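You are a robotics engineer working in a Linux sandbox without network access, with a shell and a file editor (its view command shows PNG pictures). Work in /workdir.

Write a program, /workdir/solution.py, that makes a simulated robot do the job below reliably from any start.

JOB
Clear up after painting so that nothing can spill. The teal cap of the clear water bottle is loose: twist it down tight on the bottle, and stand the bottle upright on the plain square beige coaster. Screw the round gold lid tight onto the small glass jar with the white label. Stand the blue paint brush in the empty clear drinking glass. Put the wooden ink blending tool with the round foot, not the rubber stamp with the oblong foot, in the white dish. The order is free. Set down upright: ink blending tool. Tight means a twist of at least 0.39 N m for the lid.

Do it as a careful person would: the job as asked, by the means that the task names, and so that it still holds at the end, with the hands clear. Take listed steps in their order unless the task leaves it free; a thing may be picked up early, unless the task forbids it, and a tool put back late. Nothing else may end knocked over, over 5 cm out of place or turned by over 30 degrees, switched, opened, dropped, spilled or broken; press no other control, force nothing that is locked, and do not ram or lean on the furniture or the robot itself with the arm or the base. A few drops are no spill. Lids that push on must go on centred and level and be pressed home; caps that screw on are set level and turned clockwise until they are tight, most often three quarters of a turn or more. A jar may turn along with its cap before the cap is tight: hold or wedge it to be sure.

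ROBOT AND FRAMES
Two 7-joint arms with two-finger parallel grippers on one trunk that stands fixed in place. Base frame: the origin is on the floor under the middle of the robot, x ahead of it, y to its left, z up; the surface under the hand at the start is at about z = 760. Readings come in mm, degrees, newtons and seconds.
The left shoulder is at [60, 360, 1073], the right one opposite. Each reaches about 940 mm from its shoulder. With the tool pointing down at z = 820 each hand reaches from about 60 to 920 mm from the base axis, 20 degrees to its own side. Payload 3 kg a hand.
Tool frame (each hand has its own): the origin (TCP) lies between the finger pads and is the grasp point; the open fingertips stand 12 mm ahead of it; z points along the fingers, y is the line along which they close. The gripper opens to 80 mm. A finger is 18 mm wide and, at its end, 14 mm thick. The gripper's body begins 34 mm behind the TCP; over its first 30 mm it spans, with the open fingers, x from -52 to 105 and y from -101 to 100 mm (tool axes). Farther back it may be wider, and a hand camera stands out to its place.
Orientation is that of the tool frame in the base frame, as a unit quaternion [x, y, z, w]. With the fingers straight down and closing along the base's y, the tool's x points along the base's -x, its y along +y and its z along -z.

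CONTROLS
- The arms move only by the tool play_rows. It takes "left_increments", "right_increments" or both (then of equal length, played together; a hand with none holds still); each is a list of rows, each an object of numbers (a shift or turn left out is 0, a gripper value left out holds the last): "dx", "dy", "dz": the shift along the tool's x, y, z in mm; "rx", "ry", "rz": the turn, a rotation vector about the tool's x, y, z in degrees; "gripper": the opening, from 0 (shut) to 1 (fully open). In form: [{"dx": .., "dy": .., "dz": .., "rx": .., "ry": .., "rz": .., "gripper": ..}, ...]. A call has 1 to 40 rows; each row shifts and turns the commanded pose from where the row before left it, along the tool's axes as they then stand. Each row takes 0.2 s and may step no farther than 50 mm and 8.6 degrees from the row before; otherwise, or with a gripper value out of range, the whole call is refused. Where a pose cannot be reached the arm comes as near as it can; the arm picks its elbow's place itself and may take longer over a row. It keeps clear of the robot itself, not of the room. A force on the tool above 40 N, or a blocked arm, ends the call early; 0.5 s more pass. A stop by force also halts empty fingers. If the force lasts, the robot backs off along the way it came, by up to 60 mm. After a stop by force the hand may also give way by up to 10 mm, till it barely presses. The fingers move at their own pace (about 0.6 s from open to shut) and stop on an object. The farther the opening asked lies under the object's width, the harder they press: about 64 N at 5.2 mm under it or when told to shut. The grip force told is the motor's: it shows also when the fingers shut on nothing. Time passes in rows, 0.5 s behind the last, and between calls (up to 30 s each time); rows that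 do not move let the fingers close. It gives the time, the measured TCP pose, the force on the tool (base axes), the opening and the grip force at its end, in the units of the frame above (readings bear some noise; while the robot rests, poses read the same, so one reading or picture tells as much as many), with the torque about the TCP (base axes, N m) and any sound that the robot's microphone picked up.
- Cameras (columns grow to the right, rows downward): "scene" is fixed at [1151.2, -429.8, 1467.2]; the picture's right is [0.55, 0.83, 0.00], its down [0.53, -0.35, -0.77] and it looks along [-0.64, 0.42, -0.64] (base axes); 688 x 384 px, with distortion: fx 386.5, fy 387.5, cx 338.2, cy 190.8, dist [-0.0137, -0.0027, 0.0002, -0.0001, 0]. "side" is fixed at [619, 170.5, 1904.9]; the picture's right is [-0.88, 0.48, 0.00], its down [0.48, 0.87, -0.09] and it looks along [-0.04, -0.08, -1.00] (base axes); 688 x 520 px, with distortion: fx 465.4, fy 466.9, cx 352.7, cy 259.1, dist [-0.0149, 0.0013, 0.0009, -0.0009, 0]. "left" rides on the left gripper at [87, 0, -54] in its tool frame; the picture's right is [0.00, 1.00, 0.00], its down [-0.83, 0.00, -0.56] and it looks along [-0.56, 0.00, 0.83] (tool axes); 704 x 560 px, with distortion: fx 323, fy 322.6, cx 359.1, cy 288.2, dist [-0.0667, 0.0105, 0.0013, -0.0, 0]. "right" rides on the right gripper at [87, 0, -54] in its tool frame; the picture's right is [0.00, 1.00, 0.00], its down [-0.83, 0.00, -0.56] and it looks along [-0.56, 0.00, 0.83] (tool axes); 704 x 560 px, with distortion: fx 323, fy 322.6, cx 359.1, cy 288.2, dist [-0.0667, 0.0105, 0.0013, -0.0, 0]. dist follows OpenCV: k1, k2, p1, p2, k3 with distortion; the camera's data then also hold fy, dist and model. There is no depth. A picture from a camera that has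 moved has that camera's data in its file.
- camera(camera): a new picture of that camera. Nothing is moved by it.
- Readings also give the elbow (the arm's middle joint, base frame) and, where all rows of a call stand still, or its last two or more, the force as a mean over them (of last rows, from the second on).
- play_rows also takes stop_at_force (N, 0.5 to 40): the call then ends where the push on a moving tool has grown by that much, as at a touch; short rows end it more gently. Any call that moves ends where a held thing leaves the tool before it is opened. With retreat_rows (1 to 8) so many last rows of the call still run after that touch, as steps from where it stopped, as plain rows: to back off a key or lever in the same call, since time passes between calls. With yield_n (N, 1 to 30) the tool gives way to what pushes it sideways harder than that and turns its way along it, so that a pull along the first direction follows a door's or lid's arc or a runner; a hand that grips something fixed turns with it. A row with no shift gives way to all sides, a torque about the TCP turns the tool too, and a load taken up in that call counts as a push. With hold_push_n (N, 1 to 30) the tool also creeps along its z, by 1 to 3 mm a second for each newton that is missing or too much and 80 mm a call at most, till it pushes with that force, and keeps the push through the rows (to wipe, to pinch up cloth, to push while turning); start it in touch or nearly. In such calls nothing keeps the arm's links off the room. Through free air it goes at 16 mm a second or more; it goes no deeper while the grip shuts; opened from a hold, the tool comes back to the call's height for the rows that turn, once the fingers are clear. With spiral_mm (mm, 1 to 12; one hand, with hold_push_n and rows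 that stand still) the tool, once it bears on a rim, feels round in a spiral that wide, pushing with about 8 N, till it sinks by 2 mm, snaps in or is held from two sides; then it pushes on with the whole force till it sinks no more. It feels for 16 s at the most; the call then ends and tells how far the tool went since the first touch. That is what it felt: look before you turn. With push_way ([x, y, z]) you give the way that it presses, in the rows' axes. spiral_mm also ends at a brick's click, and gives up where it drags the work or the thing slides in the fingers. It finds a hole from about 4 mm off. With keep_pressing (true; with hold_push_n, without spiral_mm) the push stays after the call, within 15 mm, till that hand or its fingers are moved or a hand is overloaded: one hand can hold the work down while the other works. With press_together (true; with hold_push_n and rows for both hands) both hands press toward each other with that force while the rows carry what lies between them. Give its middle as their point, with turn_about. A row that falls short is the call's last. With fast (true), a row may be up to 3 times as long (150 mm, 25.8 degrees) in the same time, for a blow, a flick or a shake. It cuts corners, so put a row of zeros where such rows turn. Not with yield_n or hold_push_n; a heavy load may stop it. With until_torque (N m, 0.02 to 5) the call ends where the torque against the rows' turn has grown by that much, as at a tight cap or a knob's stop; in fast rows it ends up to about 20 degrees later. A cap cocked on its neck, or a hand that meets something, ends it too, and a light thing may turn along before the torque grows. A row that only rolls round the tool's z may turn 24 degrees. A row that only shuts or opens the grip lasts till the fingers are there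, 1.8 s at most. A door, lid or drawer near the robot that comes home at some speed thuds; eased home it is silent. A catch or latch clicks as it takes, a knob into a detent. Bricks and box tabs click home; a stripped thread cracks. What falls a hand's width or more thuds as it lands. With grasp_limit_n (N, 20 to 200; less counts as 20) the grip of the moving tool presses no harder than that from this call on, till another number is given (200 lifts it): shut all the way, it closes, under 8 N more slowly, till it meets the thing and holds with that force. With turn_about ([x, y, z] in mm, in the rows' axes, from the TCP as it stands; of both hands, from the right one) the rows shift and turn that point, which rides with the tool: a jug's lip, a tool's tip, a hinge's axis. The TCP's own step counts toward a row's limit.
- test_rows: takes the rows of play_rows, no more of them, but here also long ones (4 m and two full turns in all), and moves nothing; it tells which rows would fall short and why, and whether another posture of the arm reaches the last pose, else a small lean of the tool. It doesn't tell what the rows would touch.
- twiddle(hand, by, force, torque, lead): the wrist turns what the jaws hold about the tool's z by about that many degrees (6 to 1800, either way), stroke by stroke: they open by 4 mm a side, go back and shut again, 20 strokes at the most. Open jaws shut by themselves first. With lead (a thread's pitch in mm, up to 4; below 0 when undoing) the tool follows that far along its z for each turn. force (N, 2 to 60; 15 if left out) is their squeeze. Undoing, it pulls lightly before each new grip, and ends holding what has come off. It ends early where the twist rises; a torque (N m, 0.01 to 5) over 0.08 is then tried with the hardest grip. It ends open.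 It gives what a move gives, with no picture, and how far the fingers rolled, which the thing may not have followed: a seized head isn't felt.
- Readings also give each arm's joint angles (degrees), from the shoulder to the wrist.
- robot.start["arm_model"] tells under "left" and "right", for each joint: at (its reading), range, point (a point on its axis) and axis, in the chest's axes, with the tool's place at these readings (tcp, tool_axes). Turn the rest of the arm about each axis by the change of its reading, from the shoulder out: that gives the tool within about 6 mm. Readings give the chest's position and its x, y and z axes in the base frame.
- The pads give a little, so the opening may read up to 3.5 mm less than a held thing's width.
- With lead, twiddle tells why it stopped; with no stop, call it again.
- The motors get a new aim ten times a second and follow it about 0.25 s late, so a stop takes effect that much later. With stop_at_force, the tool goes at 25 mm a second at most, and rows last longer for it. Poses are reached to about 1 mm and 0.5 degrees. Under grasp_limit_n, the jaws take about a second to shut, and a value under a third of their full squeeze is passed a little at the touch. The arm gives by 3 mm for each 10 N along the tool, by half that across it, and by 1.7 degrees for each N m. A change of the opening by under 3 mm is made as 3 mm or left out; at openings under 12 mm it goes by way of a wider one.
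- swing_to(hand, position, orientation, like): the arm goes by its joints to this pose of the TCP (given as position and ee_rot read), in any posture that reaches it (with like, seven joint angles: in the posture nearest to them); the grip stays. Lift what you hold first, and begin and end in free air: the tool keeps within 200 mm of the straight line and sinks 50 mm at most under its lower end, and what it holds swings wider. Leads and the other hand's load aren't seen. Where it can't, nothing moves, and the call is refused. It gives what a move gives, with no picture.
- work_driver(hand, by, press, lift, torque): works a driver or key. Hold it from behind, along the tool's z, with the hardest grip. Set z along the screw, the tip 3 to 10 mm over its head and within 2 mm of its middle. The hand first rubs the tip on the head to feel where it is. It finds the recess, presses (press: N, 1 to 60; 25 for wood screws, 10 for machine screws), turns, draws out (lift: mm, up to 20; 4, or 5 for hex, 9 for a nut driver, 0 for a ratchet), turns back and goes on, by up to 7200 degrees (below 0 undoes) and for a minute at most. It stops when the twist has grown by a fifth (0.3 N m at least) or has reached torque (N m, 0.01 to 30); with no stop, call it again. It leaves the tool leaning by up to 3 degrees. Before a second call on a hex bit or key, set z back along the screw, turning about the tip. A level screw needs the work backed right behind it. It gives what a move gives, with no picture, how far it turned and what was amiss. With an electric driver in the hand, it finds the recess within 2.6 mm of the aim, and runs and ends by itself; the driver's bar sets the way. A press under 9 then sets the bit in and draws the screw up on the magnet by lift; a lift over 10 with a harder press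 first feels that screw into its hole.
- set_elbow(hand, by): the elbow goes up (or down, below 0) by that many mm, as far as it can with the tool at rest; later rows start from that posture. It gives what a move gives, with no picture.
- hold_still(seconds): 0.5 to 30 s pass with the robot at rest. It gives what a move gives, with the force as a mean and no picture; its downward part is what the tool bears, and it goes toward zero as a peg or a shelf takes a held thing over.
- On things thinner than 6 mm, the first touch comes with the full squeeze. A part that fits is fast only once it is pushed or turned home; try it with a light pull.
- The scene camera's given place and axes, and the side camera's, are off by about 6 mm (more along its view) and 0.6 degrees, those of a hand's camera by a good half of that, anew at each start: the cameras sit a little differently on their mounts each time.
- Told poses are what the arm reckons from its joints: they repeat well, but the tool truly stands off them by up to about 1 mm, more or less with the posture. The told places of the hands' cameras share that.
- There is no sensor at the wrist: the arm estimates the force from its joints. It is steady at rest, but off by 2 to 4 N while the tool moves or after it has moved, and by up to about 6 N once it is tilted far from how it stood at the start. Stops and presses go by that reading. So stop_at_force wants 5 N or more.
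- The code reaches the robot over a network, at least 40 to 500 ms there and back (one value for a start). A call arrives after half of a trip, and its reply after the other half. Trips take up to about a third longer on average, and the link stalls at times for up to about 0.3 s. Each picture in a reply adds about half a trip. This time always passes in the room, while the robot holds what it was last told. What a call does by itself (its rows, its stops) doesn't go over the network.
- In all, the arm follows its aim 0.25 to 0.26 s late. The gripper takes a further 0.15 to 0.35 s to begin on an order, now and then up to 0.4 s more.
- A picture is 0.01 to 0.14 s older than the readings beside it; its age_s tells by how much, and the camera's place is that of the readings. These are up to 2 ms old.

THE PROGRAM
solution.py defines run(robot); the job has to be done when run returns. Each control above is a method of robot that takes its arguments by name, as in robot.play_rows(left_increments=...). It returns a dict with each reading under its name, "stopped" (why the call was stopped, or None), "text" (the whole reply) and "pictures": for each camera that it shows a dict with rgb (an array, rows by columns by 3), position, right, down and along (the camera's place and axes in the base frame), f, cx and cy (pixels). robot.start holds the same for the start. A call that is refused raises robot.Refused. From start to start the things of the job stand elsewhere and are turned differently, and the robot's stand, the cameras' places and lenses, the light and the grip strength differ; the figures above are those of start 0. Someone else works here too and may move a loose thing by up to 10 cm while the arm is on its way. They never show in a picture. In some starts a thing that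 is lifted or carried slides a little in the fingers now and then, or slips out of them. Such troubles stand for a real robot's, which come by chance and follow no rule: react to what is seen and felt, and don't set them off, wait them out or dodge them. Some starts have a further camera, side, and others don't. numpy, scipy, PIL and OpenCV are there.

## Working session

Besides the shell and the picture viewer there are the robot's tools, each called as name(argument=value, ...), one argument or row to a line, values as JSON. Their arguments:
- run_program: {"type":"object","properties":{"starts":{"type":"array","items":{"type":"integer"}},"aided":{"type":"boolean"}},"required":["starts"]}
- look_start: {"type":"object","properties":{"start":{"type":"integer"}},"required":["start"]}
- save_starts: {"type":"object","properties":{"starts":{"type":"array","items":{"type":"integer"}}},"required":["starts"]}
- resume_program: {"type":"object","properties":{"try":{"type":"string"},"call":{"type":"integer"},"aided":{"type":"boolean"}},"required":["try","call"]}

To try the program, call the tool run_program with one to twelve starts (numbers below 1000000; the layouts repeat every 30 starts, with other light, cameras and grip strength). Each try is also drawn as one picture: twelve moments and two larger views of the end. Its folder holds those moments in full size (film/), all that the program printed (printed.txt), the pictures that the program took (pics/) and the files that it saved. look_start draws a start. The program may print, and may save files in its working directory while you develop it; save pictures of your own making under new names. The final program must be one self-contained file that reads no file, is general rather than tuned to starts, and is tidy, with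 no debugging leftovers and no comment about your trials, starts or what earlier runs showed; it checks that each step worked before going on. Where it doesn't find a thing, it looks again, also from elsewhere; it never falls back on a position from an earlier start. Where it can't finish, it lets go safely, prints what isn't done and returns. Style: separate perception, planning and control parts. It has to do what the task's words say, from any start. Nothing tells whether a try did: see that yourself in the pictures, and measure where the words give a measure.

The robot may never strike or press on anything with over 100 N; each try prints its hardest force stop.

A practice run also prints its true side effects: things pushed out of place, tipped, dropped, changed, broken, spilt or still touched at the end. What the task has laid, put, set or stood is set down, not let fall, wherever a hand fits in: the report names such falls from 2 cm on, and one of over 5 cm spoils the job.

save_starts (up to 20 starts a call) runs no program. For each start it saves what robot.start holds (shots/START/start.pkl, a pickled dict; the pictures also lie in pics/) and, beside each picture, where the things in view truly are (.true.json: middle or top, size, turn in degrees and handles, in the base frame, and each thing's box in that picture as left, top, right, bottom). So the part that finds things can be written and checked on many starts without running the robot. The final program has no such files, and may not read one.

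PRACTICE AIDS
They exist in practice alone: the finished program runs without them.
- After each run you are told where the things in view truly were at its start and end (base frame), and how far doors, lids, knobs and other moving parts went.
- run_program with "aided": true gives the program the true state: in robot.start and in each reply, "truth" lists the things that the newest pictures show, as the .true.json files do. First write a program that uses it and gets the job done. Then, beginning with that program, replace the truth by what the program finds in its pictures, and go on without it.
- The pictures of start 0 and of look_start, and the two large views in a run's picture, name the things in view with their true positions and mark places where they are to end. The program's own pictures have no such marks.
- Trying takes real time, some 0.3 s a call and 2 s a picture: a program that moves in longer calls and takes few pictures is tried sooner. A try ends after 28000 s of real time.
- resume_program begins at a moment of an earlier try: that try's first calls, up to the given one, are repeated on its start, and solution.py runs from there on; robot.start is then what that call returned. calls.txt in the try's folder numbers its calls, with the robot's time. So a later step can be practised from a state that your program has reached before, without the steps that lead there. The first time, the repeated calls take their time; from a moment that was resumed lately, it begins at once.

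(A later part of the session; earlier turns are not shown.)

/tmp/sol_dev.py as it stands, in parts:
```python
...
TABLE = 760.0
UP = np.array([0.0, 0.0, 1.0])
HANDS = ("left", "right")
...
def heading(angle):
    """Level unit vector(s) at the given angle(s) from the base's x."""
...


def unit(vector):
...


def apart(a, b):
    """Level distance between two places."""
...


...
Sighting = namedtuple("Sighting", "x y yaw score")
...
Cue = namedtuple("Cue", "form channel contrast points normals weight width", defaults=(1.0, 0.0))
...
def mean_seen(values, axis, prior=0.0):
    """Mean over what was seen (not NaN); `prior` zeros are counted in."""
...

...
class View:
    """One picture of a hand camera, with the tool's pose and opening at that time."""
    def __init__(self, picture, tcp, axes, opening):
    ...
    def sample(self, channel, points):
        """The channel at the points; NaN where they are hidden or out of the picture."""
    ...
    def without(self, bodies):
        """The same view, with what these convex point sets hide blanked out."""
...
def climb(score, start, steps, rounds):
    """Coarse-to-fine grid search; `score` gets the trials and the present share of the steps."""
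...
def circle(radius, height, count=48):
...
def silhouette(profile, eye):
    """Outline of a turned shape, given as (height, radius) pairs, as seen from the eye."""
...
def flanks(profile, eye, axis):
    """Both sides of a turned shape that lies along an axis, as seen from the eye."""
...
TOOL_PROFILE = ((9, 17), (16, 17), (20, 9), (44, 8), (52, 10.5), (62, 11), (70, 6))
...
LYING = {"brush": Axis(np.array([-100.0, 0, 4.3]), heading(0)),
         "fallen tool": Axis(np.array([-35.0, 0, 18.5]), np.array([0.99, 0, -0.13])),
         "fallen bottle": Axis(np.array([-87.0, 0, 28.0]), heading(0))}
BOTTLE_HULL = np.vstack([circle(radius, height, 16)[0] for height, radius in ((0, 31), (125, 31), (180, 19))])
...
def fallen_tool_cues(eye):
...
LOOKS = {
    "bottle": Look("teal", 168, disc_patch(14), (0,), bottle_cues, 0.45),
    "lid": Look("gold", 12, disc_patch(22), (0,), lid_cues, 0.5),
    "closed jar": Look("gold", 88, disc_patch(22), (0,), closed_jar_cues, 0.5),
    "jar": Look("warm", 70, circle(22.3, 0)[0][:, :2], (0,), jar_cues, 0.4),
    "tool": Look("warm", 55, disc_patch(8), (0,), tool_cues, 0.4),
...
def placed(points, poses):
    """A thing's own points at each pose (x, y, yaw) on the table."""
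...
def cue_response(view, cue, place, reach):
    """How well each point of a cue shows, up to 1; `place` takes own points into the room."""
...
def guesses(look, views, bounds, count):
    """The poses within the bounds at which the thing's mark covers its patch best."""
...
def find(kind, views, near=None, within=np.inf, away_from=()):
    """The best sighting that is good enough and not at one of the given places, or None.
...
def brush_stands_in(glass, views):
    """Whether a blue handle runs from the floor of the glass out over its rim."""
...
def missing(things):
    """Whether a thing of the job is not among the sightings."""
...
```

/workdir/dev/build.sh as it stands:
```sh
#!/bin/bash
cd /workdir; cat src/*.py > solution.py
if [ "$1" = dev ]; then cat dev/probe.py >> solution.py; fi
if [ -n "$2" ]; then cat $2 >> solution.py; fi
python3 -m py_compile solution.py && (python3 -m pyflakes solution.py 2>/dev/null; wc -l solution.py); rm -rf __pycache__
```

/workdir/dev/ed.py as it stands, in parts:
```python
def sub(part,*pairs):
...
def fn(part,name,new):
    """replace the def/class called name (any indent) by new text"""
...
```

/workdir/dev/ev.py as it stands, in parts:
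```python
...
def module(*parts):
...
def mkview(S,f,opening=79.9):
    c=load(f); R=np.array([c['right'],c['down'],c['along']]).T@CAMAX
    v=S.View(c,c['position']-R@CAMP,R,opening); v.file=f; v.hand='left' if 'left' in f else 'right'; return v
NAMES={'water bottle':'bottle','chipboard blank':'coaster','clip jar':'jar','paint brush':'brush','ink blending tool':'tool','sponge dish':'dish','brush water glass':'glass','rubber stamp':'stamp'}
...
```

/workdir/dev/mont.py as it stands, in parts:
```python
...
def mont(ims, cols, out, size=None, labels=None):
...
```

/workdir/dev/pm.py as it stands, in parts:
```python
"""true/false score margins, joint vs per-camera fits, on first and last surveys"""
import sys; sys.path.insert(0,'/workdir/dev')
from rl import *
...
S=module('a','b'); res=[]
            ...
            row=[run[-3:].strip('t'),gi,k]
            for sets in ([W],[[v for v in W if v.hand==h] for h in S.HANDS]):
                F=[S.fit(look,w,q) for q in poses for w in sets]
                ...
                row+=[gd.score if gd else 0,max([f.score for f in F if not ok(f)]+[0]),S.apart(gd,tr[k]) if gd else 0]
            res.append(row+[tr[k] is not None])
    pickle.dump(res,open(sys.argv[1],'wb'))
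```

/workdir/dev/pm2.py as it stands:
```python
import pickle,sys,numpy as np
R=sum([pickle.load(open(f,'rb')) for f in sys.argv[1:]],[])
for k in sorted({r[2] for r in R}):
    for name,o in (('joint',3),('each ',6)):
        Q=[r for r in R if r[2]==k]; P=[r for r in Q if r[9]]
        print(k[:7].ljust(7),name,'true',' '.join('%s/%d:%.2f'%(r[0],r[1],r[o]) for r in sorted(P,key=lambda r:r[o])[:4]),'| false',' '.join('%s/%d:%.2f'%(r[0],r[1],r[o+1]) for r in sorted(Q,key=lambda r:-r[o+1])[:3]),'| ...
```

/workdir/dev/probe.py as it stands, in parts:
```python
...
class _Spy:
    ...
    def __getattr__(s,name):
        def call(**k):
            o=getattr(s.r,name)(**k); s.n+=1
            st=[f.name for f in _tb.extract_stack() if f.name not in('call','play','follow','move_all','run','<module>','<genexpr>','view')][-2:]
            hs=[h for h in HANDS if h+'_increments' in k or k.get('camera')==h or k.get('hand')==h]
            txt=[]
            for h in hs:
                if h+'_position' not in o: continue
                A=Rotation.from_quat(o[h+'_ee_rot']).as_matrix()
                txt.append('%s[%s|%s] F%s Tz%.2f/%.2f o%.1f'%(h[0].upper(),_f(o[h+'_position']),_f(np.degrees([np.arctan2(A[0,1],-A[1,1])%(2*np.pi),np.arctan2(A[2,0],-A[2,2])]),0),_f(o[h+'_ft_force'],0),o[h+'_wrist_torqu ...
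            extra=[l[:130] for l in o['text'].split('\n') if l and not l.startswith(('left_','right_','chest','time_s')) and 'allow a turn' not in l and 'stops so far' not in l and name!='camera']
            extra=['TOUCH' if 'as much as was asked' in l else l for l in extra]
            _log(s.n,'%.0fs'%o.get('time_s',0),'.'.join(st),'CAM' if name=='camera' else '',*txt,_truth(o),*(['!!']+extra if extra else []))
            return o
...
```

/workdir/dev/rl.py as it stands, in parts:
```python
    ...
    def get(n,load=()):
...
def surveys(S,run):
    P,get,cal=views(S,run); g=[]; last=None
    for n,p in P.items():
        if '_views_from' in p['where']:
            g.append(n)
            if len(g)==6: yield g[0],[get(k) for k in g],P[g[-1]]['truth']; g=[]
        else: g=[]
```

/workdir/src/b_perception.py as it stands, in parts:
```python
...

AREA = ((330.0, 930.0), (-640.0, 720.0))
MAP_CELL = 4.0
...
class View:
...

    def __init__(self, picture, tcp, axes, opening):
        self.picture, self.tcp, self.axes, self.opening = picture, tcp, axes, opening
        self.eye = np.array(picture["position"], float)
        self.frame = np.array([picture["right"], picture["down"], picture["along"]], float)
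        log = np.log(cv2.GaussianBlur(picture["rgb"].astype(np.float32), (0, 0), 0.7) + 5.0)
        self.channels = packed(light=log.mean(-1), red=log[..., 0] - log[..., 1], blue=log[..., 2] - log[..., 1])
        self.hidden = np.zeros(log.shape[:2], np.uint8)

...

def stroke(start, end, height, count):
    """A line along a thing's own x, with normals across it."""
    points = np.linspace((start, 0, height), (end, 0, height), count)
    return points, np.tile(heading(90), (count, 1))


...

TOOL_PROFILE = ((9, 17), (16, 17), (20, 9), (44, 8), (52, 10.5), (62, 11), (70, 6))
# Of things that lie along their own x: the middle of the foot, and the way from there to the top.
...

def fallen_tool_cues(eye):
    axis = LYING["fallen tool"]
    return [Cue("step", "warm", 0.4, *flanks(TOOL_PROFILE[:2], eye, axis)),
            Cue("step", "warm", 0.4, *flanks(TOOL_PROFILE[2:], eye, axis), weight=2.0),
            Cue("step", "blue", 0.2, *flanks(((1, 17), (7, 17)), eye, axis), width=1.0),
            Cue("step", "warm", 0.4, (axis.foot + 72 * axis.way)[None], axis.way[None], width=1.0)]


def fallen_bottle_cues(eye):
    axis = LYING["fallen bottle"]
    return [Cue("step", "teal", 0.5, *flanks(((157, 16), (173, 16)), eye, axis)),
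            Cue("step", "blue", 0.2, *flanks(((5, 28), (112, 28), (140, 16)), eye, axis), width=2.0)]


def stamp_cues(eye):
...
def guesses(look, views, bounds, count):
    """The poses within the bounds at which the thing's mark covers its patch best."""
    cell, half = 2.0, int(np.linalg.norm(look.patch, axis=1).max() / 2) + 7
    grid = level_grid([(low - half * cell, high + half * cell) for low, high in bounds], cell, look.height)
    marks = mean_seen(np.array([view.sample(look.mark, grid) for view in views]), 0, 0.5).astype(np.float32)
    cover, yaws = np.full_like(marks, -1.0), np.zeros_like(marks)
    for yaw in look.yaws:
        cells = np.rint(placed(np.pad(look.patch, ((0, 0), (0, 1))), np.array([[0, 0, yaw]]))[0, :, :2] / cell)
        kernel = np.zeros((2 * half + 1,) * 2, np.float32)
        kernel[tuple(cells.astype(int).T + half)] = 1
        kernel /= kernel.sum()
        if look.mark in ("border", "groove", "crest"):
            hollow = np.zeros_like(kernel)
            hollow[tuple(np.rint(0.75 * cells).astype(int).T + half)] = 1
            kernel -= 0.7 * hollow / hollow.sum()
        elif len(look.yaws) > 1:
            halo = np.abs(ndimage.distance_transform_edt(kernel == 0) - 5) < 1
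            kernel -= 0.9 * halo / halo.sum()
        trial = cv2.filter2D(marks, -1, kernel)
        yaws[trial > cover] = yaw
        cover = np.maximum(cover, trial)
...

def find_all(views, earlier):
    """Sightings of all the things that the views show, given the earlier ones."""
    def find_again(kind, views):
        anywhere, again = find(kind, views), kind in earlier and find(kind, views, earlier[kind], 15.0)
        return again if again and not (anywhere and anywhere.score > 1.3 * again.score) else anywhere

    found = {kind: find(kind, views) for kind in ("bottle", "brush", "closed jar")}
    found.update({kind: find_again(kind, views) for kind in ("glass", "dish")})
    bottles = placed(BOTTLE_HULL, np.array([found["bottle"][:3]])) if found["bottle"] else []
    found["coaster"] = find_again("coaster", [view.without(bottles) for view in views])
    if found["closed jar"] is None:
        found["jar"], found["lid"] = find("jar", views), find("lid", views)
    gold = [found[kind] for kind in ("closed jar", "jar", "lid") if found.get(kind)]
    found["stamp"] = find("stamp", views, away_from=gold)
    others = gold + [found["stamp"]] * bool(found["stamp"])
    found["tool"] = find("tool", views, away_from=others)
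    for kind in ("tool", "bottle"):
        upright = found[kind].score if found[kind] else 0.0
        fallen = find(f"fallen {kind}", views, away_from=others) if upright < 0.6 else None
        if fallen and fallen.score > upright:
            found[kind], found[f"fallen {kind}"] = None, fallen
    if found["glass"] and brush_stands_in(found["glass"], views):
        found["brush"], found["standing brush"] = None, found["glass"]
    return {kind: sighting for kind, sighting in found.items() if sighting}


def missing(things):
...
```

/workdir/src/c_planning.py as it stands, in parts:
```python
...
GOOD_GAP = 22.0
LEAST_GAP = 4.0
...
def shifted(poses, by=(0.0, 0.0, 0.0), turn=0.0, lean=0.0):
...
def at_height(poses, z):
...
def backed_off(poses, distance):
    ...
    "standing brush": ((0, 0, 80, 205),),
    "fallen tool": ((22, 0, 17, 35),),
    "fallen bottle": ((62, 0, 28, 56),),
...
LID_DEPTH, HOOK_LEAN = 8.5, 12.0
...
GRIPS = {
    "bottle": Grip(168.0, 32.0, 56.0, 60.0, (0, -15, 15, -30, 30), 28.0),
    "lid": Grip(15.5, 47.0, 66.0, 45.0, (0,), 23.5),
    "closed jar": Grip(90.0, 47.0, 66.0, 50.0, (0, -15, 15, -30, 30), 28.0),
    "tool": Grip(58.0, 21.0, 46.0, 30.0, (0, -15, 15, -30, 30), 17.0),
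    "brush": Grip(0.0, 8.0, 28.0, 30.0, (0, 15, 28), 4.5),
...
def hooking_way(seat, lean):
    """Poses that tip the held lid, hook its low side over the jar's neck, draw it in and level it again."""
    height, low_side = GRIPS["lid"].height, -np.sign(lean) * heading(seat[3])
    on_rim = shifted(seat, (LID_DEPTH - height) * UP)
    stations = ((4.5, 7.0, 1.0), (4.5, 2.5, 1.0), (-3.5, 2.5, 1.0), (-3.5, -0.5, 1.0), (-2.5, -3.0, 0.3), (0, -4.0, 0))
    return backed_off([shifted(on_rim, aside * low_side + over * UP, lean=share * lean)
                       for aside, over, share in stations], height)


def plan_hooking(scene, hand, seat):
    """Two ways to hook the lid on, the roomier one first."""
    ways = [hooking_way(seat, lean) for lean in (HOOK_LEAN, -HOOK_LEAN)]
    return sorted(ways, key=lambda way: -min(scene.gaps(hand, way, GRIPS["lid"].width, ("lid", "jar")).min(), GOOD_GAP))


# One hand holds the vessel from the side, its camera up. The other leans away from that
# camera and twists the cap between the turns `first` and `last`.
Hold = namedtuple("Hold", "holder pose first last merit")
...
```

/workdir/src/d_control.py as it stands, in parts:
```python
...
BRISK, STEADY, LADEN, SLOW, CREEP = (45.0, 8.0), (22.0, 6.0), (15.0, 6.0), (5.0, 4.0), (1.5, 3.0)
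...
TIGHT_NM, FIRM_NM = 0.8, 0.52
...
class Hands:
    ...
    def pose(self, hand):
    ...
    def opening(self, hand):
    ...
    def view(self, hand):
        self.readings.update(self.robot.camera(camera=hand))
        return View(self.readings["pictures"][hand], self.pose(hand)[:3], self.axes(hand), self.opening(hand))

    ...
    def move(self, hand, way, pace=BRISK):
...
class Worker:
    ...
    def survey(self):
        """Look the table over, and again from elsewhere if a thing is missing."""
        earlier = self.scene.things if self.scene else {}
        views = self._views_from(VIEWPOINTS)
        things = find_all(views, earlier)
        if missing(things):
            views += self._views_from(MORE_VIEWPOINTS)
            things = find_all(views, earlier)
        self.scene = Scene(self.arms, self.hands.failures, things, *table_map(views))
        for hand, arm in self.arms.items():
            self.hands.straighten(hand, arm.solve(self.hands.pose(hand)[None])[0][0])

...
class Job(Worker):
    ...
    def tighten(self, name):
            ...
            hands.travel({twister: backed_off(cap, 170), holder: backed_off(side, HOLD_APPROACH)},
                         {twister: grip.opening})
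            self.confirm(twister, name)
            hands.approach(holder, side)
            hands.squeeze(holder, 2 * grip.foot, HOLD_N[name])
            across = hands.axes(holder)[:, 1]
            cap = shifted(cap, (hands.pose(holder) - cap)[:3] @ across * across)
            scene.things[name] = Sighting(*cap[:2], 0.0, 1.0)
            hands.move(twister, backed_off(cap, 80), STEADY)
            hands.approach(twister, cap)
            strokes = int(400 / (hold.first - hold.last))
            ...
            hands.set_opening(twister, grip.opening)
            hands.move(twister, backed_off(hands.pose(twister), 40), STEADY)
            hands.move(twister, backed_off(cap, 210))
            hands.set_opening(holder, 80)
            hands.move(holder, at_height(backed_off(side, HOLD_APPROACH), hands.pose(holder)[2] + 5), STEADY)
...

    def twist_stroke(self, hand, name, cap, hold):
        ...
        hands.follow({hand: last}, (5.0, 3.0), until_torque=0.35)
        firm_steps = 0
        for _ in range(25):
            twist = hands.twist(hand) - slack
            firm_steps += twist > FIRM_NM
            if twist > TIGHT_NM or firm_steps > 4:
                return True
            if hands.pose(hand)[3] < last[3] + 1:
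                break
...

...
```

View /tmp/a.png

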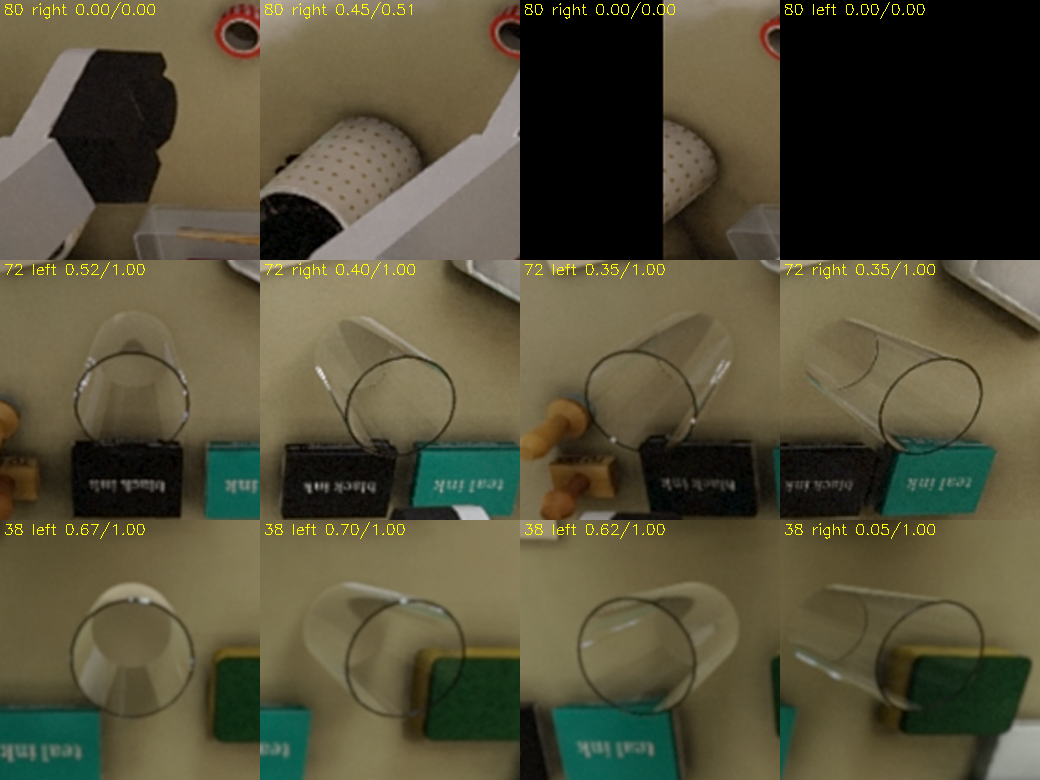

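```bash
cd /workdir; cp -r src /tmp/src_before_fit; cat > /tmp/e.py <<'E'
import sys; sys.path.insert(0,'/workdir/dev')
from ed import *
fn('b','fit','''
def evidence(aspects, poses, share):
    """For each cue and pose: how well the cue shows in the aspects, and how much of it is in sight."""
    total = 0.0
    for view, cues, pixel, weight in aspects:
        reach = max(4 * share, 1.5 * pixel)
        responses = [cue_response(view, cue, lambda points: placed(points, poses), reach) for cue in cues]
        total = total + weight * np.array([[np.nan_to_num(response).mean(1) for response in responses],
                                           [np.isfinite(response).mean(1) for response in responses]])
    return total


def fit(look, views, guess):
    """The pose near the guess at which the thing's cues show best in the nearest views."""
    foot = np.array([guess[0], guess[1], TABLE])
    axes = np.array([heading(guess[2]), heading(guess[2] + 90), UP])
    middle, enough = foot + UP * look.height, 0.55 * min(len(views), 2)
    views = [view for view in views if np.isfinite(view.sample("light", middle + look.patch @ axes[:2])).any()]
    pixels = [np.linalg.norm(view.eye - middle) / view.picture["f"] for view in views]
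    aspects = [Aspect(views[i], look.cues(axes @ (views[i].eye - foot)), pixels[i], (min(pixels) / pixels[i]) ** 2)
               for i in np.argsort(pixels)[:4]]
    if not aspects:
        return Sighting(*guess, 0.0)
    weights = np.array([cue.weight for cue in aspects[0].cues])
    steps = np.array([2.5, 2.5, 0 if len(look.yaws) == 1 else look.yaws[1] / 3])

    def score(sums, shown):
        worst = np.where(shown > 0.4, sums / np.maximum(shown, 0.4), 0.7).min(0)
        mean = weights @ sums / np.maximum(weights @ shown, enough * weights.sum())
        return mean - look.strictness * np.maximum(mean - worst, 0)

    def improved(aspects, pose, scale, rounds):
        return climb(lambda poses, share: score(*evidence(aspects, poses, scale * share)), pose, scale * steps, rounds)

    # The two cameras disagree by a few millimetres, so each makes the fine fit by itself.
    rough = improved(aspects, improved(aspects, guess, 1.0, 1), 1.0, 1)
    cameras = list(filter(None, ([aspect for aspect in aspects if aspect.view.hand == hand] for hand in HANDS)))
    poses = [improved(own, rough, 0.5, 4) for own in cameras]
    found = np.array([evidence(own, pose[None], 0.4) for own, pose in zip(cameras, poses)])
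    trust = (found[:, 0, :, 0] @ weights).clip(1e-3)
    return Sighting(*np.average(poses, 0, trust), float(score(*found.sum(0))[0]))
''')
sub('b','''    def __init__(self, picture, tcp, axes, opening):
        self.picture, self.tcp, self.axes, self.opening = picture, tcp, axes, opening
''','''    def __init__(self, hand, picture, tcp, axes, opening):
        self.hand, self.picture, self.tcp, self.axes, self.opening = hand, picture, tcp, axes, opening
''',
'''AREA = ((330.0''','''# A thing as one view has it: its cues from there, the size of a pixel on it, and how much that view counts.
Aspect = namedtuple("Aspect", "view cues pixel weight")

AREA = ((330.0''')
fn('b','find_all','''
def find_all(views, earlier):
    """Sightings of all the things that the views show, given the earlier ones."""
    def search(kind, views=views, away_from=()):
        anywhere = find(kind, views, away_from=away_from)
        again = kind in earlier and find(kind, views, earlier[kind], 15.0, away_from)
        return again if again and not (anywhere and anywhere.score > 1.3 * again.score) else anywhere

    found = {kind: search(kind) for kind in ("bottle", "brush", "closed jar", "glass", "dish")}
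    bottles = placed(BOTTLE_HULL, np.array([found["bottle"][:3]])) if found["bottle"] else []
    found["coaster"] = search("coaster", [view.without(bottles) for view in views])
    if found["closed jar"] is None:
        found["jar"], found["lid"] = search("jar"), search("lid")
    gold = [found[kind] for kind in ("closed jar", "jar", "lid") if found.get(kind)]
    found["stamp"] = search("stamp", away_from=gold)
    others = gold + [found["stamp"]] * bool(found["stamp"])
    found["tool"] = search("tool", away_from=others)
    for kind in ("tool", "bottle"):
        upright = found[kind].score if found[kind] else 0.0
        fallen = find(f"fallen {kind}", views, away_from=others) if upright < 0.6 else None
        if fallen and fallen.score > upright:
            found[kind], found[f"fallen {kind}"] = None, fallen
    if found["glass"] and brush_stands_in(found["glass"], views):
        found["brush"], found["standing brush"] = None, found["glass"]
    return {kind: sighting for kind, sighting in found.items() if sighting}
''')
sub('d','''        return View(self.readings["pictures"][hand], self.pose(hand)[:3], self.axes(hand), self.opening(hand))''',
'''        return View(hand, self.readings["pictures"][hand], self.pose(hand)[:3], self.axes(hand), self.opening(hand))''',
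'''            hands.move(twister, backed_off(cap, 80), STEADY)
''','''            hands.move(twister, shifted(cap, 130 * UP), STEADY)
''',
'''            hands.move(twister, backed_off(hands.pose(twister), 40), STEADY)
            hands.move(twister, backed_off(cap, 210))
''','''            hands.move(twister, at_height(hands.pose(twister), cap[2] + 150), STEADY)
            hands.move(twister, backed_off(cap, 210))
''')
sub('c','''    stations = ((4.5, 7.0, 1.0), (4.5, 2.5, 1.0), (-3.5, 2.5, 1.0), (-3.5, -0.5, 1.0), (-2.5, -3.0, 0.3), (0, -4.0, 0))''',
'''    stations = ((4.5, 7.0, 1.0), (4.5, 1.5, 1.0), (-3.5, 1.5, 1.0), (-3.5, -1.0, 1.0), (-2.5, -3.0, 0.3), (0, -4.0, 0))''')
fn('c','plan_hooking','''
def plan_hooking(scene, hand, seat):
    """The ways to hook the lid on: the roomier one, then the other if there is room for it."""
    ways = [hooking_way(seat, lean) for lean in (HOOK_LEAN, -HOOK_LEAN)]
    gaps = [min(scene.gaps(hand, way, GRIPS["lid"].width, ("lid", "jar")).min(), GOOD_GAP) for way in ways]
    ways = ways if gaps[0] >= gaps[1] else ways[::-1]
    return ways if min(gaps) >= LEAST_GAP else ways[:1]
''')
E
python3 /tmp/e.py; python3 - <<'E'
p='/workdir/dev/ev.py'; s=open(p).read()
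s=s.replace("v=S.View(c,c['position']-R@CAMP,R,opening)","v=S.View(*(['x'] if 'Aspect' in S.__dict__ else []),c,c['position']-R@CAMP,R,opening)"); open(p,'w').write(s)
p='/workdir/dev/pm.py'; s=open(p).read()
s=s.replace("for sets in ([W],[[v for v in W if v.hand==h] for h in S.HANDS]):","for sets in ([W],):").replace("res.append(row+[","res.append(row+row[3:]+["); open(p,'w').write(s)
p='/workdir/dev/pm2.py'; s=open(p).read()
s=s.replace("(('joint',3),('each ',6))","(('joint',3),)"); open(p,'w').write(s)
E
dev/build.sh dev; export OMP_NUM_THREADS=1 OPENBLAS_NUM_THREADS=1; (python3 dev/pm.py /tmp/p1.pkl runs/019_* runs/015_start{34,38,42,46,47,48} > /tmp/p1.txt 2>&1 &) ; sleep 3; timeout 560 python3 dev/pm.py /tmp/p2.pkl runs/018_* runs/015_start{52,53,55,56,57}; cat /tmp/p1.txt; python3 dev/pm2.py /tmp/p1.pkl /tmp/p2.pkl
```

```text
1736 solution.py
bottle  joint true 105/1:0.66 75/1:0.68 55/1:0.77 60/1:0.78 | false 52/1:0.22 60/0:0.22 61/0:0.22 | margin 0.48 err 1.2/3.2
brush   joint true 34/0:0.75 55/1:0.79 55/0:0.80 78/0:0.80 | false 57/0:0.60 79/0:0.59 75/0:0.59 | margin 0.25 err 2.0/4.3
closed  joint true 78/1:0.79 70/1:0.85 53/1:0.85 79/1:0.86 | false 63/0:0.40 56/0:0.40 113/1:0.39 | margin 0.47 err 1.6/3.4
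coaster joint true 105/0:0.77 85/1:0.81 55/1:0.81 63/1:0.83 | false 84/1:0.52 72/1:0.50 47/1:0.50 | margin 0.32 err 1.7/3.9
dish    joint true 75/0:0.52 60/0:0.53 67/0:0.53 105/0:0.55 | false 84/0:0.30 79/1:0.29 55/1:0.28 | margin 0.33 err 2.4/5.4
glass   joint true 38/1:0.50 84/1:0.58 88/1:0.58 47/1:0.60 | false 46/1:0.37 46/0:0.36 84/1:0.33 | margin 0.25 err 1.5/3.3
jar     joint true 55/0:0.00 52/0:0.64 60/0:0.72 95/0:0.72 | false 83/0:0.14 67/0:0.12 75/0:0.11 | margin 0.59 err 1.7/4.1
tool    joint true 60/1:0.00 48/0:0.58 78/0:0.59 42/0:0.59 | false 52/0:0.53 46/0:0.52 63/1:0.52 | margin 0.09 err 1.9/4.2
```

```bash
cd /workdir; grep -B2 'FIND fallen' runs/018_start79/log.txt runs/017_start44/log.txt | grep -v '^--' | sed -E 's/ Tz[^ ]*//; s/ J[-0-9 ]+/ /; s/^runs.//' | cut -c1-130; cat > /tmp/t1.py <<'E'
import sys; sys.path.insert(0,'/workdir/dev')
from rl import *
import cv2
S=module('a','b')
ims=[];labs=[];ims2=[]
for run in ('018_start79','017_start44'):
    P,get,cal=views(S,run)
    for n,V,T in surveys(S,run):
        if T.get('tool',(0,)*5)[4]>45 or run[:3]=='017': f0=S.find('fallen tool',V); print(run,n,np.round(f0,2).tolist()); break
    for n,p in P.items():
        if not any('fallen tool' in x for x in p['finds']): continue
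        v=get(n); f=S.fit(S.LOOKS['fallen tool'],[v],f0[:3]); Pp=np.array([f[:3]]); own=np.array([S.heading(f.yaw),S.heading(f.yaw+90),S.UP])
        cues=S.fallen_tool_cues(own@(v.eye-(f.x,f.y,760)))
        print(n,np.round(f,2).tolist(),['%.2f/%.2f'%(S.mean_seen(r,1)[0],np.isfinite(r).mean()) for r in [S.cue_response(v,q,lambda p:S.placed(p,Pp),1.6) for q in cues]])
        u,w=v.pixels(np.array([[f[0],f[1],775]])); u,w=int(u[0]),int(w[0])
        for src,dst in ((v.picture['rgb'],ims),(np.repeat((v.channels['warm']/4096*255).clip(0,255).astype('uint8')[...,None],3,2),ims2)):
            im=np.pad(src,((100,100),(100,100),(0,0)))[w:w+200,u:u+200]; im=cv2.resize(im,(400,400),interpolation=cv2.INTER_CUBIC)
            for q in cues:
                for a,b in zip(*v.pixels(S.placed(q.points,Pp)[0])): cv2.circle(im,(int((a-u+100)*2),int((b-w+100)*2)),1,(255,0,0),-1)
            dst.append(im)
        labs.append('%s %d'%(run[-2:],n))
mont(ims+ims2,3,'/tmp/a.png',(400,400),labs*2)
E
python3 /tmp/t1.py
```

```text
018_start79/log.txt-35 90s travel.approach  L[550.9 377.1 838.5|140 -15] F-1 1 0 o45.1 
018_start79/log.txt-36 0s confirm.look_at CAM 
018_start79/log.txt:  FIND fallen tool 583.5 355.2 130.8 s0.41 
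018_start79/log.txt-50 129s travel.approach  L[550.1 378.1 838.5|140 -15] F-2 2 1 o45.0 
018_start79/log.txt-51 0s confirm.look_at CAM 
018_start79/log.txt:  FIND fallen tool 568.3 364.2 146.0 s0.34 
017_start44/log.txt-14 169s travel.approach  L[494.8 7.5 838.2|91 -28] F1 3 1 o46.2 
017_start44/log.txt-15 0s confirm.look_at CAM 
017_start44/log.txt:  FIND fallen tool 489.2 -10.0 78.5 s0.35 
017_start44/log.txt-66 304s travel.approach  R[694.5 -39.9 853.6|325 -7] F1 -1 1 o80.1 
017_start44/log.txt-67 0s confirm.look_at CAM 
017_start44/log.txt:  FIND fallen bottle 692.9 -36.9 324.5 s0.70 
018_start79 24 [566.6, 363.83, 139.7, 0.76]
36 [566.13, 363.67, 146.7, 0.12] ['0.13/1.00', '0.49/1.00', '-0.64/1.00', '0.90/1.00']
51 [568.16, 364.3, 146.2, 0.34] ['0.03/1.00', '0.56/1.00', '-0.34/1.00', '0.92/1.00']
017_start44 2 [495.28, -12.73, 91.75, 0.67]
15 [489.35, -10.55, 78.75, 0.35] ['-0.01/1.00', '0.50/1.00', '0.13/1.00', '0.99/1.00']
```

View /tmp/a.png

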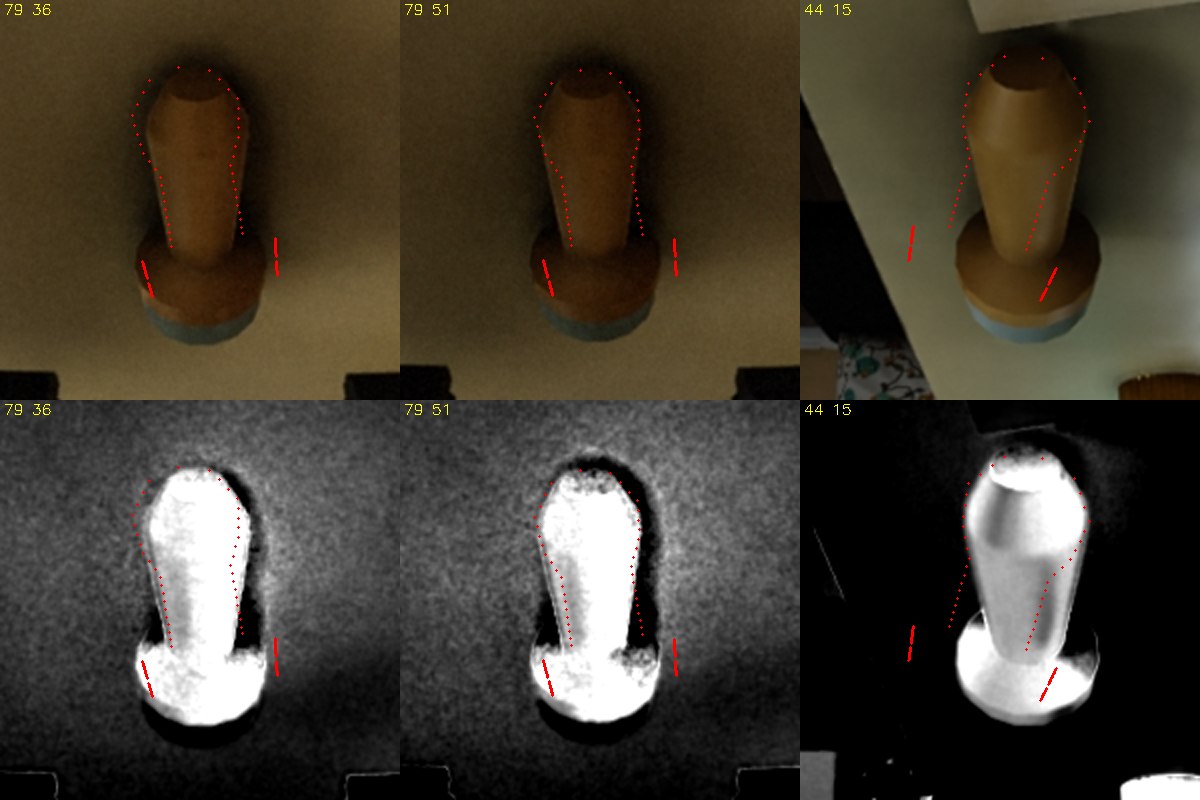

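```bash
cd /workdir; cat > /tmp/e.py <<'E'
import sys; sys.path.insert(0,'/workdir/dev')
from ed import *
sub('b','''def stroke(start''','''def lying_outline(profile, eye, axis):
    """Outline of a lying turned shape: all round if the eye looks along its axis, else its flanks."""
    if abs(unit(eye) @ axis.way) < 0.55:
        return flanks(profile, eye, axis)
    frame = np.array([np.cross(heading(90), axis.way), heading(90), axis.way])
    points, normals = silhouette(profile, frame @ (eye - axis.foot))
    return axis.foot + points @ frame, normals @ frame


def stroke(start''',
'*flanks(TOOL_PROFILE[:2], eye, axis)','*lying_outline(TOOL_PROFILE[:2], eye, axis)',
'*flanks(TOOL_PROFILE[2:], eye, axis)','*lying_outline(TOOL_PROFILE[2:], eye, axis)',
'*flanks(((1, 17), (7, 17)), eye, axis)','*lying_outline(((1, 17), (7, 17)), eye, axis)')
E
python3 /tmp/e.py; cat > /tmp/t4.py <<'E'
import sys; sys.path.insert(0,'/workdir/dev')
from rl import *
S=module('a','b'); cases=[]
for run,ns,g in (('018_start79',(36,51),(566.6,363.8,139.7)),('017_start44',(15,),(495.3,-12.7,91.7))):
    P,get,cal=views(S,run); cases+=[('fallen tool',get(n),g) for n in ns]
for run in ('019_start62','019_start66','019_start70','019_start105'):
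    P,get,cal=views(S,run); n=[n for n,p in P.items() if any(x.startswith('tool') for x in p['finds'])][0]
    cases.append(('tool',get(n),(*P[n]['truth']['tool'][:2],0)))
def ev(p,show=False):
    S.TOOL_PROFILE=((p[0],17),(p[1],17),(p[2],p[3]),(p[4],p[5]),(70,p[6]))
    F=[S.fit(S.LOOKS[k],[v],g) for k,v,g in cases]
    if show: print(p,[(np.round(np.subtract(f[:3],c[2]),1).tolist(),round(f.score,2)) for f,c in zip(F,cases)])
    return sum(f.score for f in F)
p=[9,16,20,9,58,11,6]; b=ev(p,1)
for it in range(3):
    for i,st in enumerate((1,1,1.5,.5,2,.5,.5)):
        for sg in (1,-1):
            while True:
                q=list(p); q[i]+=sg*st
                if not q[0]<q[1]<q[2]: break
                e=ev(q)
                if e>b+.003: p,b=q,e
                else: break
ev(p,1)
E
python3 /tmp/t4.py
```

```text
[9, 16, 20, 9, 58, 11, 6] [([0.6, -1.7, 0.0], 0.39), ([1.1, -2.0, 0.0], 0.39), ([-0.9, 1.2, 0.2], 0.32), ([-2.2, 0.0, 0.0], 0.38), ([-0.8, -0.3, 0.0], 0.9), ([0.6, 0.8, 0.0], 0.91), ([0.9, 0.0, 0.0], 0.96)]
[13, 16, 21.5, 9.0, 58, 10.5, 6.5] [([1.4, -2.2, -0.2], 0.39), ([2.2, -2.7, -0.5], 0.4), ([-0.9, 1.1, 0.5], 0.33), ([-0.9, 0.8, 0.0], 0.52), ([-1.9, 0.2, 0.0], 0.92), ([-0.3, 0.8, 0.0], 0.9), ([0.0, 0.0, 0.0], 0.96)]
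```

```bash
cd /workdir; cat > /tmp/t5.py <<'E'
import sys; sys.path.insert(0,'/workdir/dev')
from rl import *
import cv2
S=module('a','b'); cases=[]
for run,ns,g in (('018_start79',(36,),(566.6,363.8,139.7)),('017_start44',(15,),(495.3,-12.7,91.7))):
    P,get,cal=views(S,run); cases+=[('fallen tool',get(n),g) for n in ns]
for run in ('019_start62','019_start66'):
    P,get,cal=views(S,run); n=[n for n,p in P.items() if any(x.startswith('tool') for x in p['finds'])][0]
    cases.append(('tool',get(n),(*P[n]['truth']['tool'][:2],0)))
if len(sys.argv)>1: S.TOOL_PROFILE=eval(sys.argv[1])
ims=[];ims2=[]
for k,v,g in cases:
    f=S.fit(S.LOOKS[k],[v],g); Pp=np.array([f[:3]]); own=np.array([S.heading(f.yaw),S.heading(f.yaw+90),S.UP])
    cues=S.LOOKS[k].cues(own@(v.eye-(f.x,f.y,760)))
    print(np.round(f,2).tolist(),['%.2f/%.2f'%(S.mean_seen(r,1)[0],np.isfinite(r).mean()) for r in [S.cue_response(v,q,lambda p:S.placed(p,Pp),1.6) for q in cues]])
    u,w=v.pixels(np.array([[f[0],f[1],775 if k!='tool' else 797]])); u,w=int(u[0]),int(w[0])
    for src,dst in ((v.picture['rgb'],ims),(np.repeat((v.channels['warm']/4096*255).clip(0,255).astype('uint8')[...,None],3,2),ims2)):
        im=np.pad(src,((100,100),(100,100),(0,0)))[w:w+200,u:u+200]; im=cv2.resize(im,(300,300),interpolation=cv2.INTER_CUBIC)
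        for q in cues:
            for a,b in zip(*v.pixels(S.placed(q.points,Pp)[0])): cv2.circle(im,(int((a-u+100)*1.5),int((b-w+100)*1.5)),1,(255,0,0) if q.channel=='warm' else (0,200,255),-1)
        dst.append(im)
mont(ims+ims2,4,'/tmp/a.png',(300,300),['']*8)
E
python3 /tmp/t5.py '((9,17),(16,17),(21,9),(58,11),(70,6.5))'
```

```text
[567.22, 362.08, 139.7, 0.38] ['0.53/1.00', '0.74/1.00', '-0.14/1.00', '0.93/1.00']
[494.36, -11.61, 91.95, 0.32] ['0.50/1.00', '0.66/1.00', '-0.26/1.00', '0.97/1.00']
[513.94, -213.78, 0.0, 0.46] ['0.46/1.00']
[504.75, -89.31, 0.0, 0.88] ['0.89/1.00']
```

View /tmp/a.png

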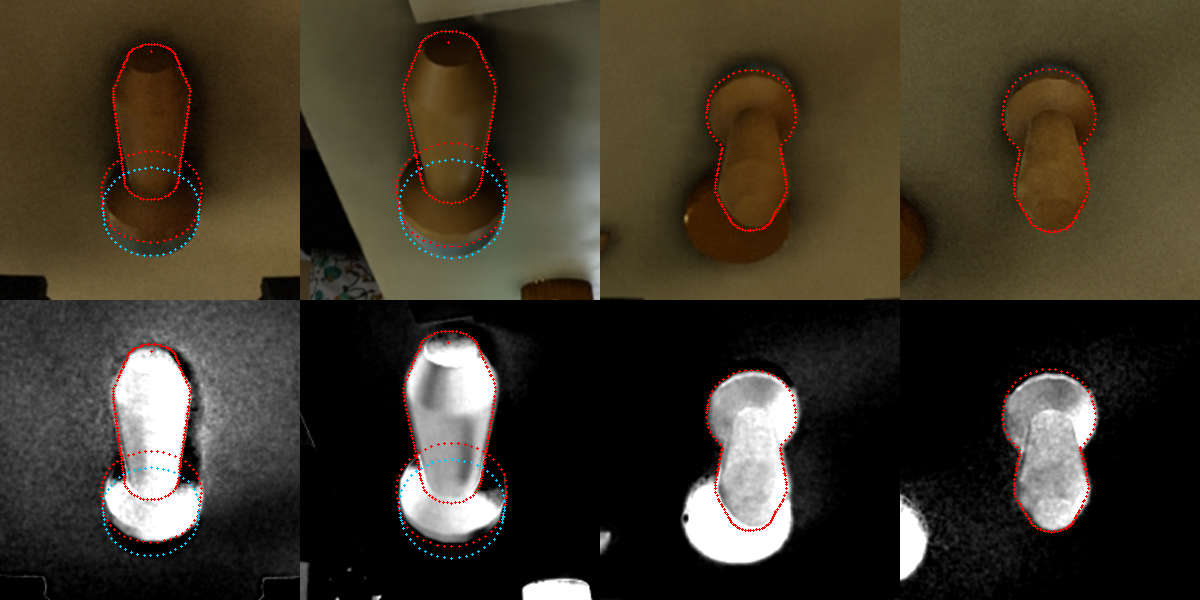

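```bash
cd /workdir; cat > /tmp/e.py <<'E'
import sys; sys.path.insert(0,'/workdir/dev')
from ed import *
fn('b','lying_outline','')
sub('b','TOOL_PROFILE = ((9, 17), (16, 17), (20, 9), (44, 8), (52, 10.5), (62, 11), (70, 6))','TOOL_PROFILE = ((10, 17), (16, 17), (21, 9), (58, 11), (70, 6.5))')
fn('b','fallen_tool_cues','''
def fallen_tool_cues(eye):
    """From an end, four stretches of the wood's outline; from the side, its foot, shaft, foam and top."""
    axis = LYING["fallen tool"]
    if abs(unit(eye) @ axis.way) > 0.55:
        frame = np.array([np.cross(heading(90), axis.way), heading(90), axis.way])
        outline = np.array(silhouette(TOOL_PROFILE, frame @ (eye - axis.foot))) @ frame
        return [Cue("step", "warm", 0.4, axis.foot + points, normals)
                for points, normals in np.array_split(outline, 4, 1)]
    return [Cue("step", "warm", 0.4, *flanks(TOOL_PROFILE[:2], eye, axis)),
            Cue("step", "warm", 0.4, *flanks(TOOL_PROFILE[2:], eye, axis), weight=2.0),
            Cue("step", "blue", 0.2, *flanks(((1, 17), (7, 17)), eye, axis), width=1.0),
            Cue("step", "warm", 0.4, (axis.foot + 72 * axis.way)[None], axis.way[None], width=1.0)]
''')
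E
python3 /tmp/e.py; python3 /tmp/t5.py; cat > dev/fa.py <<'E'
"""replay find_all with memory over all plain surveys; list what is wrong or missing"""
import sys; sys.path.insert(0,'/workdir/dev')
from rl import *
import cv2; cv2.setNumThreads(1)
S=module('a','b')
for run in sys.argv[1:]:
    run=run.split('/')[-1]; P,get,cal=views(S,run); g=[]; e={}; out=[]; low={}
    for n,p in P.items():
        if '_views_from' in p['where'] and abs(p['tcp'][2]-1125)<10: g.append(n)
        else: g=[]
        if len(g)==6:
            e=S.find_all([get(k) for k in g],e); T=p['truth']; g=[]
            for k,s in e.items():
                t=T.get({'closed jar':'lid','standing brush':'glass'}.get(k,k.replace('fallen ','')))
                low[k]=min(low.get(k,1),s.score)
                if t and (S.apart(s,t)>7 or (k in('tool','bottle') and t[4]>30) or (k=='closed jar' and t[2]<830)) or 'fallen' in k: out.append('%d:%s e%.0f s%.2f'%(n,k,S.apart(s,t) if t else -1,s.score))
            if S.missing(e) or 'stamp' not in e: out.append('%d:MISSING has %s'%(n,','.join(k[:4] for k in e)))
    print(run,out,{k:round(v,2) for k,v in low.items() if v<.55},flush=True)
E
export OMP_NUM_THREADS=1 OPENBLAS_NUM_THREADS=1; (timeout 570 python3 dev/fa.py runs/019_start{60,105,84,88,62,70} runs/015_start{55,48,42} > /tmp/p1.txt 2>&1 &) ; sleep 3; timeout 560 python3 dev/fa.py runs/017_start44 runs/018_start{79,72,80,82,67,78} runs/015_start{38,52}; cat /tmp/p1.txt
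```

```text
[568.01, 361.61, 140.45, 0.79] ['0.80/1.00', '0.70/1.00', '0.90/1.00', '0.91/1.00']
[494.52, -10.98, 92.2, 0.74] ['0.79/1.00', '0.71/1.00', '0.97/1.00', '0.63/1.00']
[510.19, -213.0, 0.0, 0.38] ['0.39/1.00']
[504.75, -89.31, 0.0, 0.89] ['0.89/1.00']
017_start44 ['9:fallen tool e1 s0.72', '9:fallen bottle e6 s0.89', '36:fallen bottle e6 s0.90', '62:fallen bottle e6 s0.89'] {'stamp': 0.51}
018_start79 ['31:fallen tool e3 s0.80', '46:fallen tool e4 s0.79'] {'stamp': 0.49}
018_start72 [] {'stamp': 0.49}
018_start80 [] {'stamp': 0.48}
018_start82 [] {'stamp': 0.52}
018_start67 [] {'dish': 0.53, 'stamp': 0.52}
018_start78 [] {'stamp': 0.48}
015_start38 [] {'glass': 0.49, 'stamp': 0.49, 'standing brush': 0.49}
019_start60 [] {'dish': 0.53, 'stamp': 0.46}
019_start105 [] {'dish': 0.55, 'stamp': 0.49}
019_start84 [] {'stamp': 0.51}
019_start88 [] {'stamp': 0.49}
019_start62 [] {'stamp': 0.49}
019_start70 [] {'stamp': 0.51}
015_start55 ['9:MISSING has bott,brus,glas,dish,coas,lid,stam,tool', '34:MISSING has bott,brus,glas,dish,coas,lid,stam,tool'] {'stamp': 0.48}
```

```bash
cd /workdir; cat > dev/lt.py <<'E'
"""how far lid and cap were turned on their threads (aided logs)"""
import sys,re
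for d in sys.argv[1:]:
    T={}; seat=None
    for l in open(d+'/log.txt'):
        if l.startswith('  '): continue
        for n,v in re.findall(r'(\w+)\(([-\d ]+)\)',l): T[n]=tuple(map(float,v.split()))
        if 'seat_lid.feel_down' in l: seat=T['lid'][3]-T['jar'][3]
    print(d.split('start')[-1],'lid %.0f cap %.0f'%((seat-T['lid'][3]+T['jar'][3])%360,(T['bottle'][3]-T['cap'][3])%360) if seat is not None else '-',end='; ')
print()
E
python3 dev/lt.py runs/019_*; cat > /tmp/e.py <<'E'
import sys; sys.path.insert(0,'/workdir/dev')
from ed import *
sub('d','''            if twist > TIGHT_NM or firm_steps > 4:
                return True
''','''            hardest = max(hardest, twist)
            if twist > TIGHT_NM or firm_steps > 4:
                print(f"The cap of the {name} took a twist of {hardest:.2f} N m.")
                return True
''','        firm_steps = 0\n','        firm_steps, hardest = 0, 0.0\n')
E
python3 /tmp/e.py; cat > /tmp/t6.py <<'E'
import sys; sys.path.insert(0,'/workdir/dev')
from rl import *
S=module('a','b')
n,V,T=next(surveys(S,'015_start55')); c=T['jar']; L=S.LOOKS['jar']
print(c,np.round(S.fit(L,V,(*c[:2],0)),2)); print([(int(g[0]),int(g[1])) for g in S.guesses(L,V,S.AREA,16)], T['lid'],T['tool'],T['coaster'])
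E
python3 /tmp/t6.py
```

```text
105 lid 270 cap 270; 113 lid 270 cap 270; 60 lid 269 cap 270; 61 lid 270 cap 270; 62 lid 270 cap 267; 66 lid 270 cap 270; 70 lid 271 cap 270; 84 lid 270 cap 270; 88 lid 270 cap 270; 95 lid 270 cap 267; 
(571.0, -60.0, 804.0, 66.0, 0.0) [571.49 -59.94   0.     0.69]
[(928, 464), (928, 448), (928, 480), (720, 6), (928, 496), (722, 24), (928, 512), (728, -10), (572, -60), (632, 34), (928, 432), (928, 168), (738, 32), (928, 186), (736, 6), (744, -10)] (520.0, -220.0, 767.0, -90.0, 0.0) (649.0, 31.0, 795.0, -113.0, 0.0) (485.0, 52.0, 762.0, -179.0, 0.0)
```

```bash
cd /workdir; python3 - <<'E'
import sys; sys.path.insert(0,'/workdir/dev')
from ed import *
sub('b','''        if look.mark in ("border", "groove", "crest"):
''','''        if not kernel[half, half]:
''')
E
cat > /tmp/t6.py <<'E'
import sys; sys.path.insert(0,'/workdir/dev')
from rl import *
S=module('a','b'); out=[]
for k,L in S.LOOKS.items():
    out.append((k,{bool((np.rint(S.placed(np.pad(L.patch,((0,0),(0,1))),np.array([[0,0,y]]))[0,:,:2]/2)==0).all(1).any()) for y in L.yaws}))
print(out); out=[]
for r in sorted(glob.glob('runs/01[589]_*')):
    n,V,T=next(surveys(S,r[5:])); c=T['jar']; L=S.LOOKS['jar']
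    out.append('%s:%s'%(r.split('start')[1],[i for i,g in enumerate(S.guesses(L,V,S.AREA,12)) if S.apart(g,c)<8]))
print(*out)
E
python3 /tmp/t6.py; dev/build.sh dev
```

```text
[('bottle', {True}), ('lid', {True}), ('closed jar', {True}), ('jar', {False}), ('tool', {True}), ('stamp', {True}), ('glass', {False}), ('coaster', {False}), ('dish', {False}), ('brush', {True}), ('fallen tool', {True}), ('fallen bottle', {False, True})]
34:[0] 38:[0] 42:[0] 44:[0] 46:[0] 47:[0] 48:[0] 52:[0] 53:[0] 55:[0] 56:[0] 57:[0] 63:[0] 65:[0] 67:[0] 72:[0] 74:[0] 75:[0] 78:[0] 79:[0] 80:[0] 82:[0] 83:[0] 85:[0] 105:[0] 113:[0] 60:[0] 61:[0] 62:[0] 66:[0] 70:[0] 84:[0] 88:[0] 95:[0]
1744 solution.py
```

```bash
cd /workdir; python3 - <<'E'
import sys; sys.path.insert(0,'/workdir/dev')
from ed import *
sub('b','''        if not kernel[half, half]:
''','''        if radii.min() > 10:
''','''    cell, half = 2.0, int(np.linalg.norm(look.patch, axis=1).max() / 2) + 7
''','''    radii = np.linalg.norm(look.patch, axis=1)
    cell, half = 2.0, int(radii.max() / 2) + 7
''','''    """The poses within the bounds at which the thing's mark covers its patch best."""
''','''    """The poses within the bounds at which the thing's mark covers its patch best.

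    It counts against a pose if the mark also shows inside a ring, or beside an oblong patch.
    """
''')
E
dev/build.sh dev
```

```text
1748 solution.py
```

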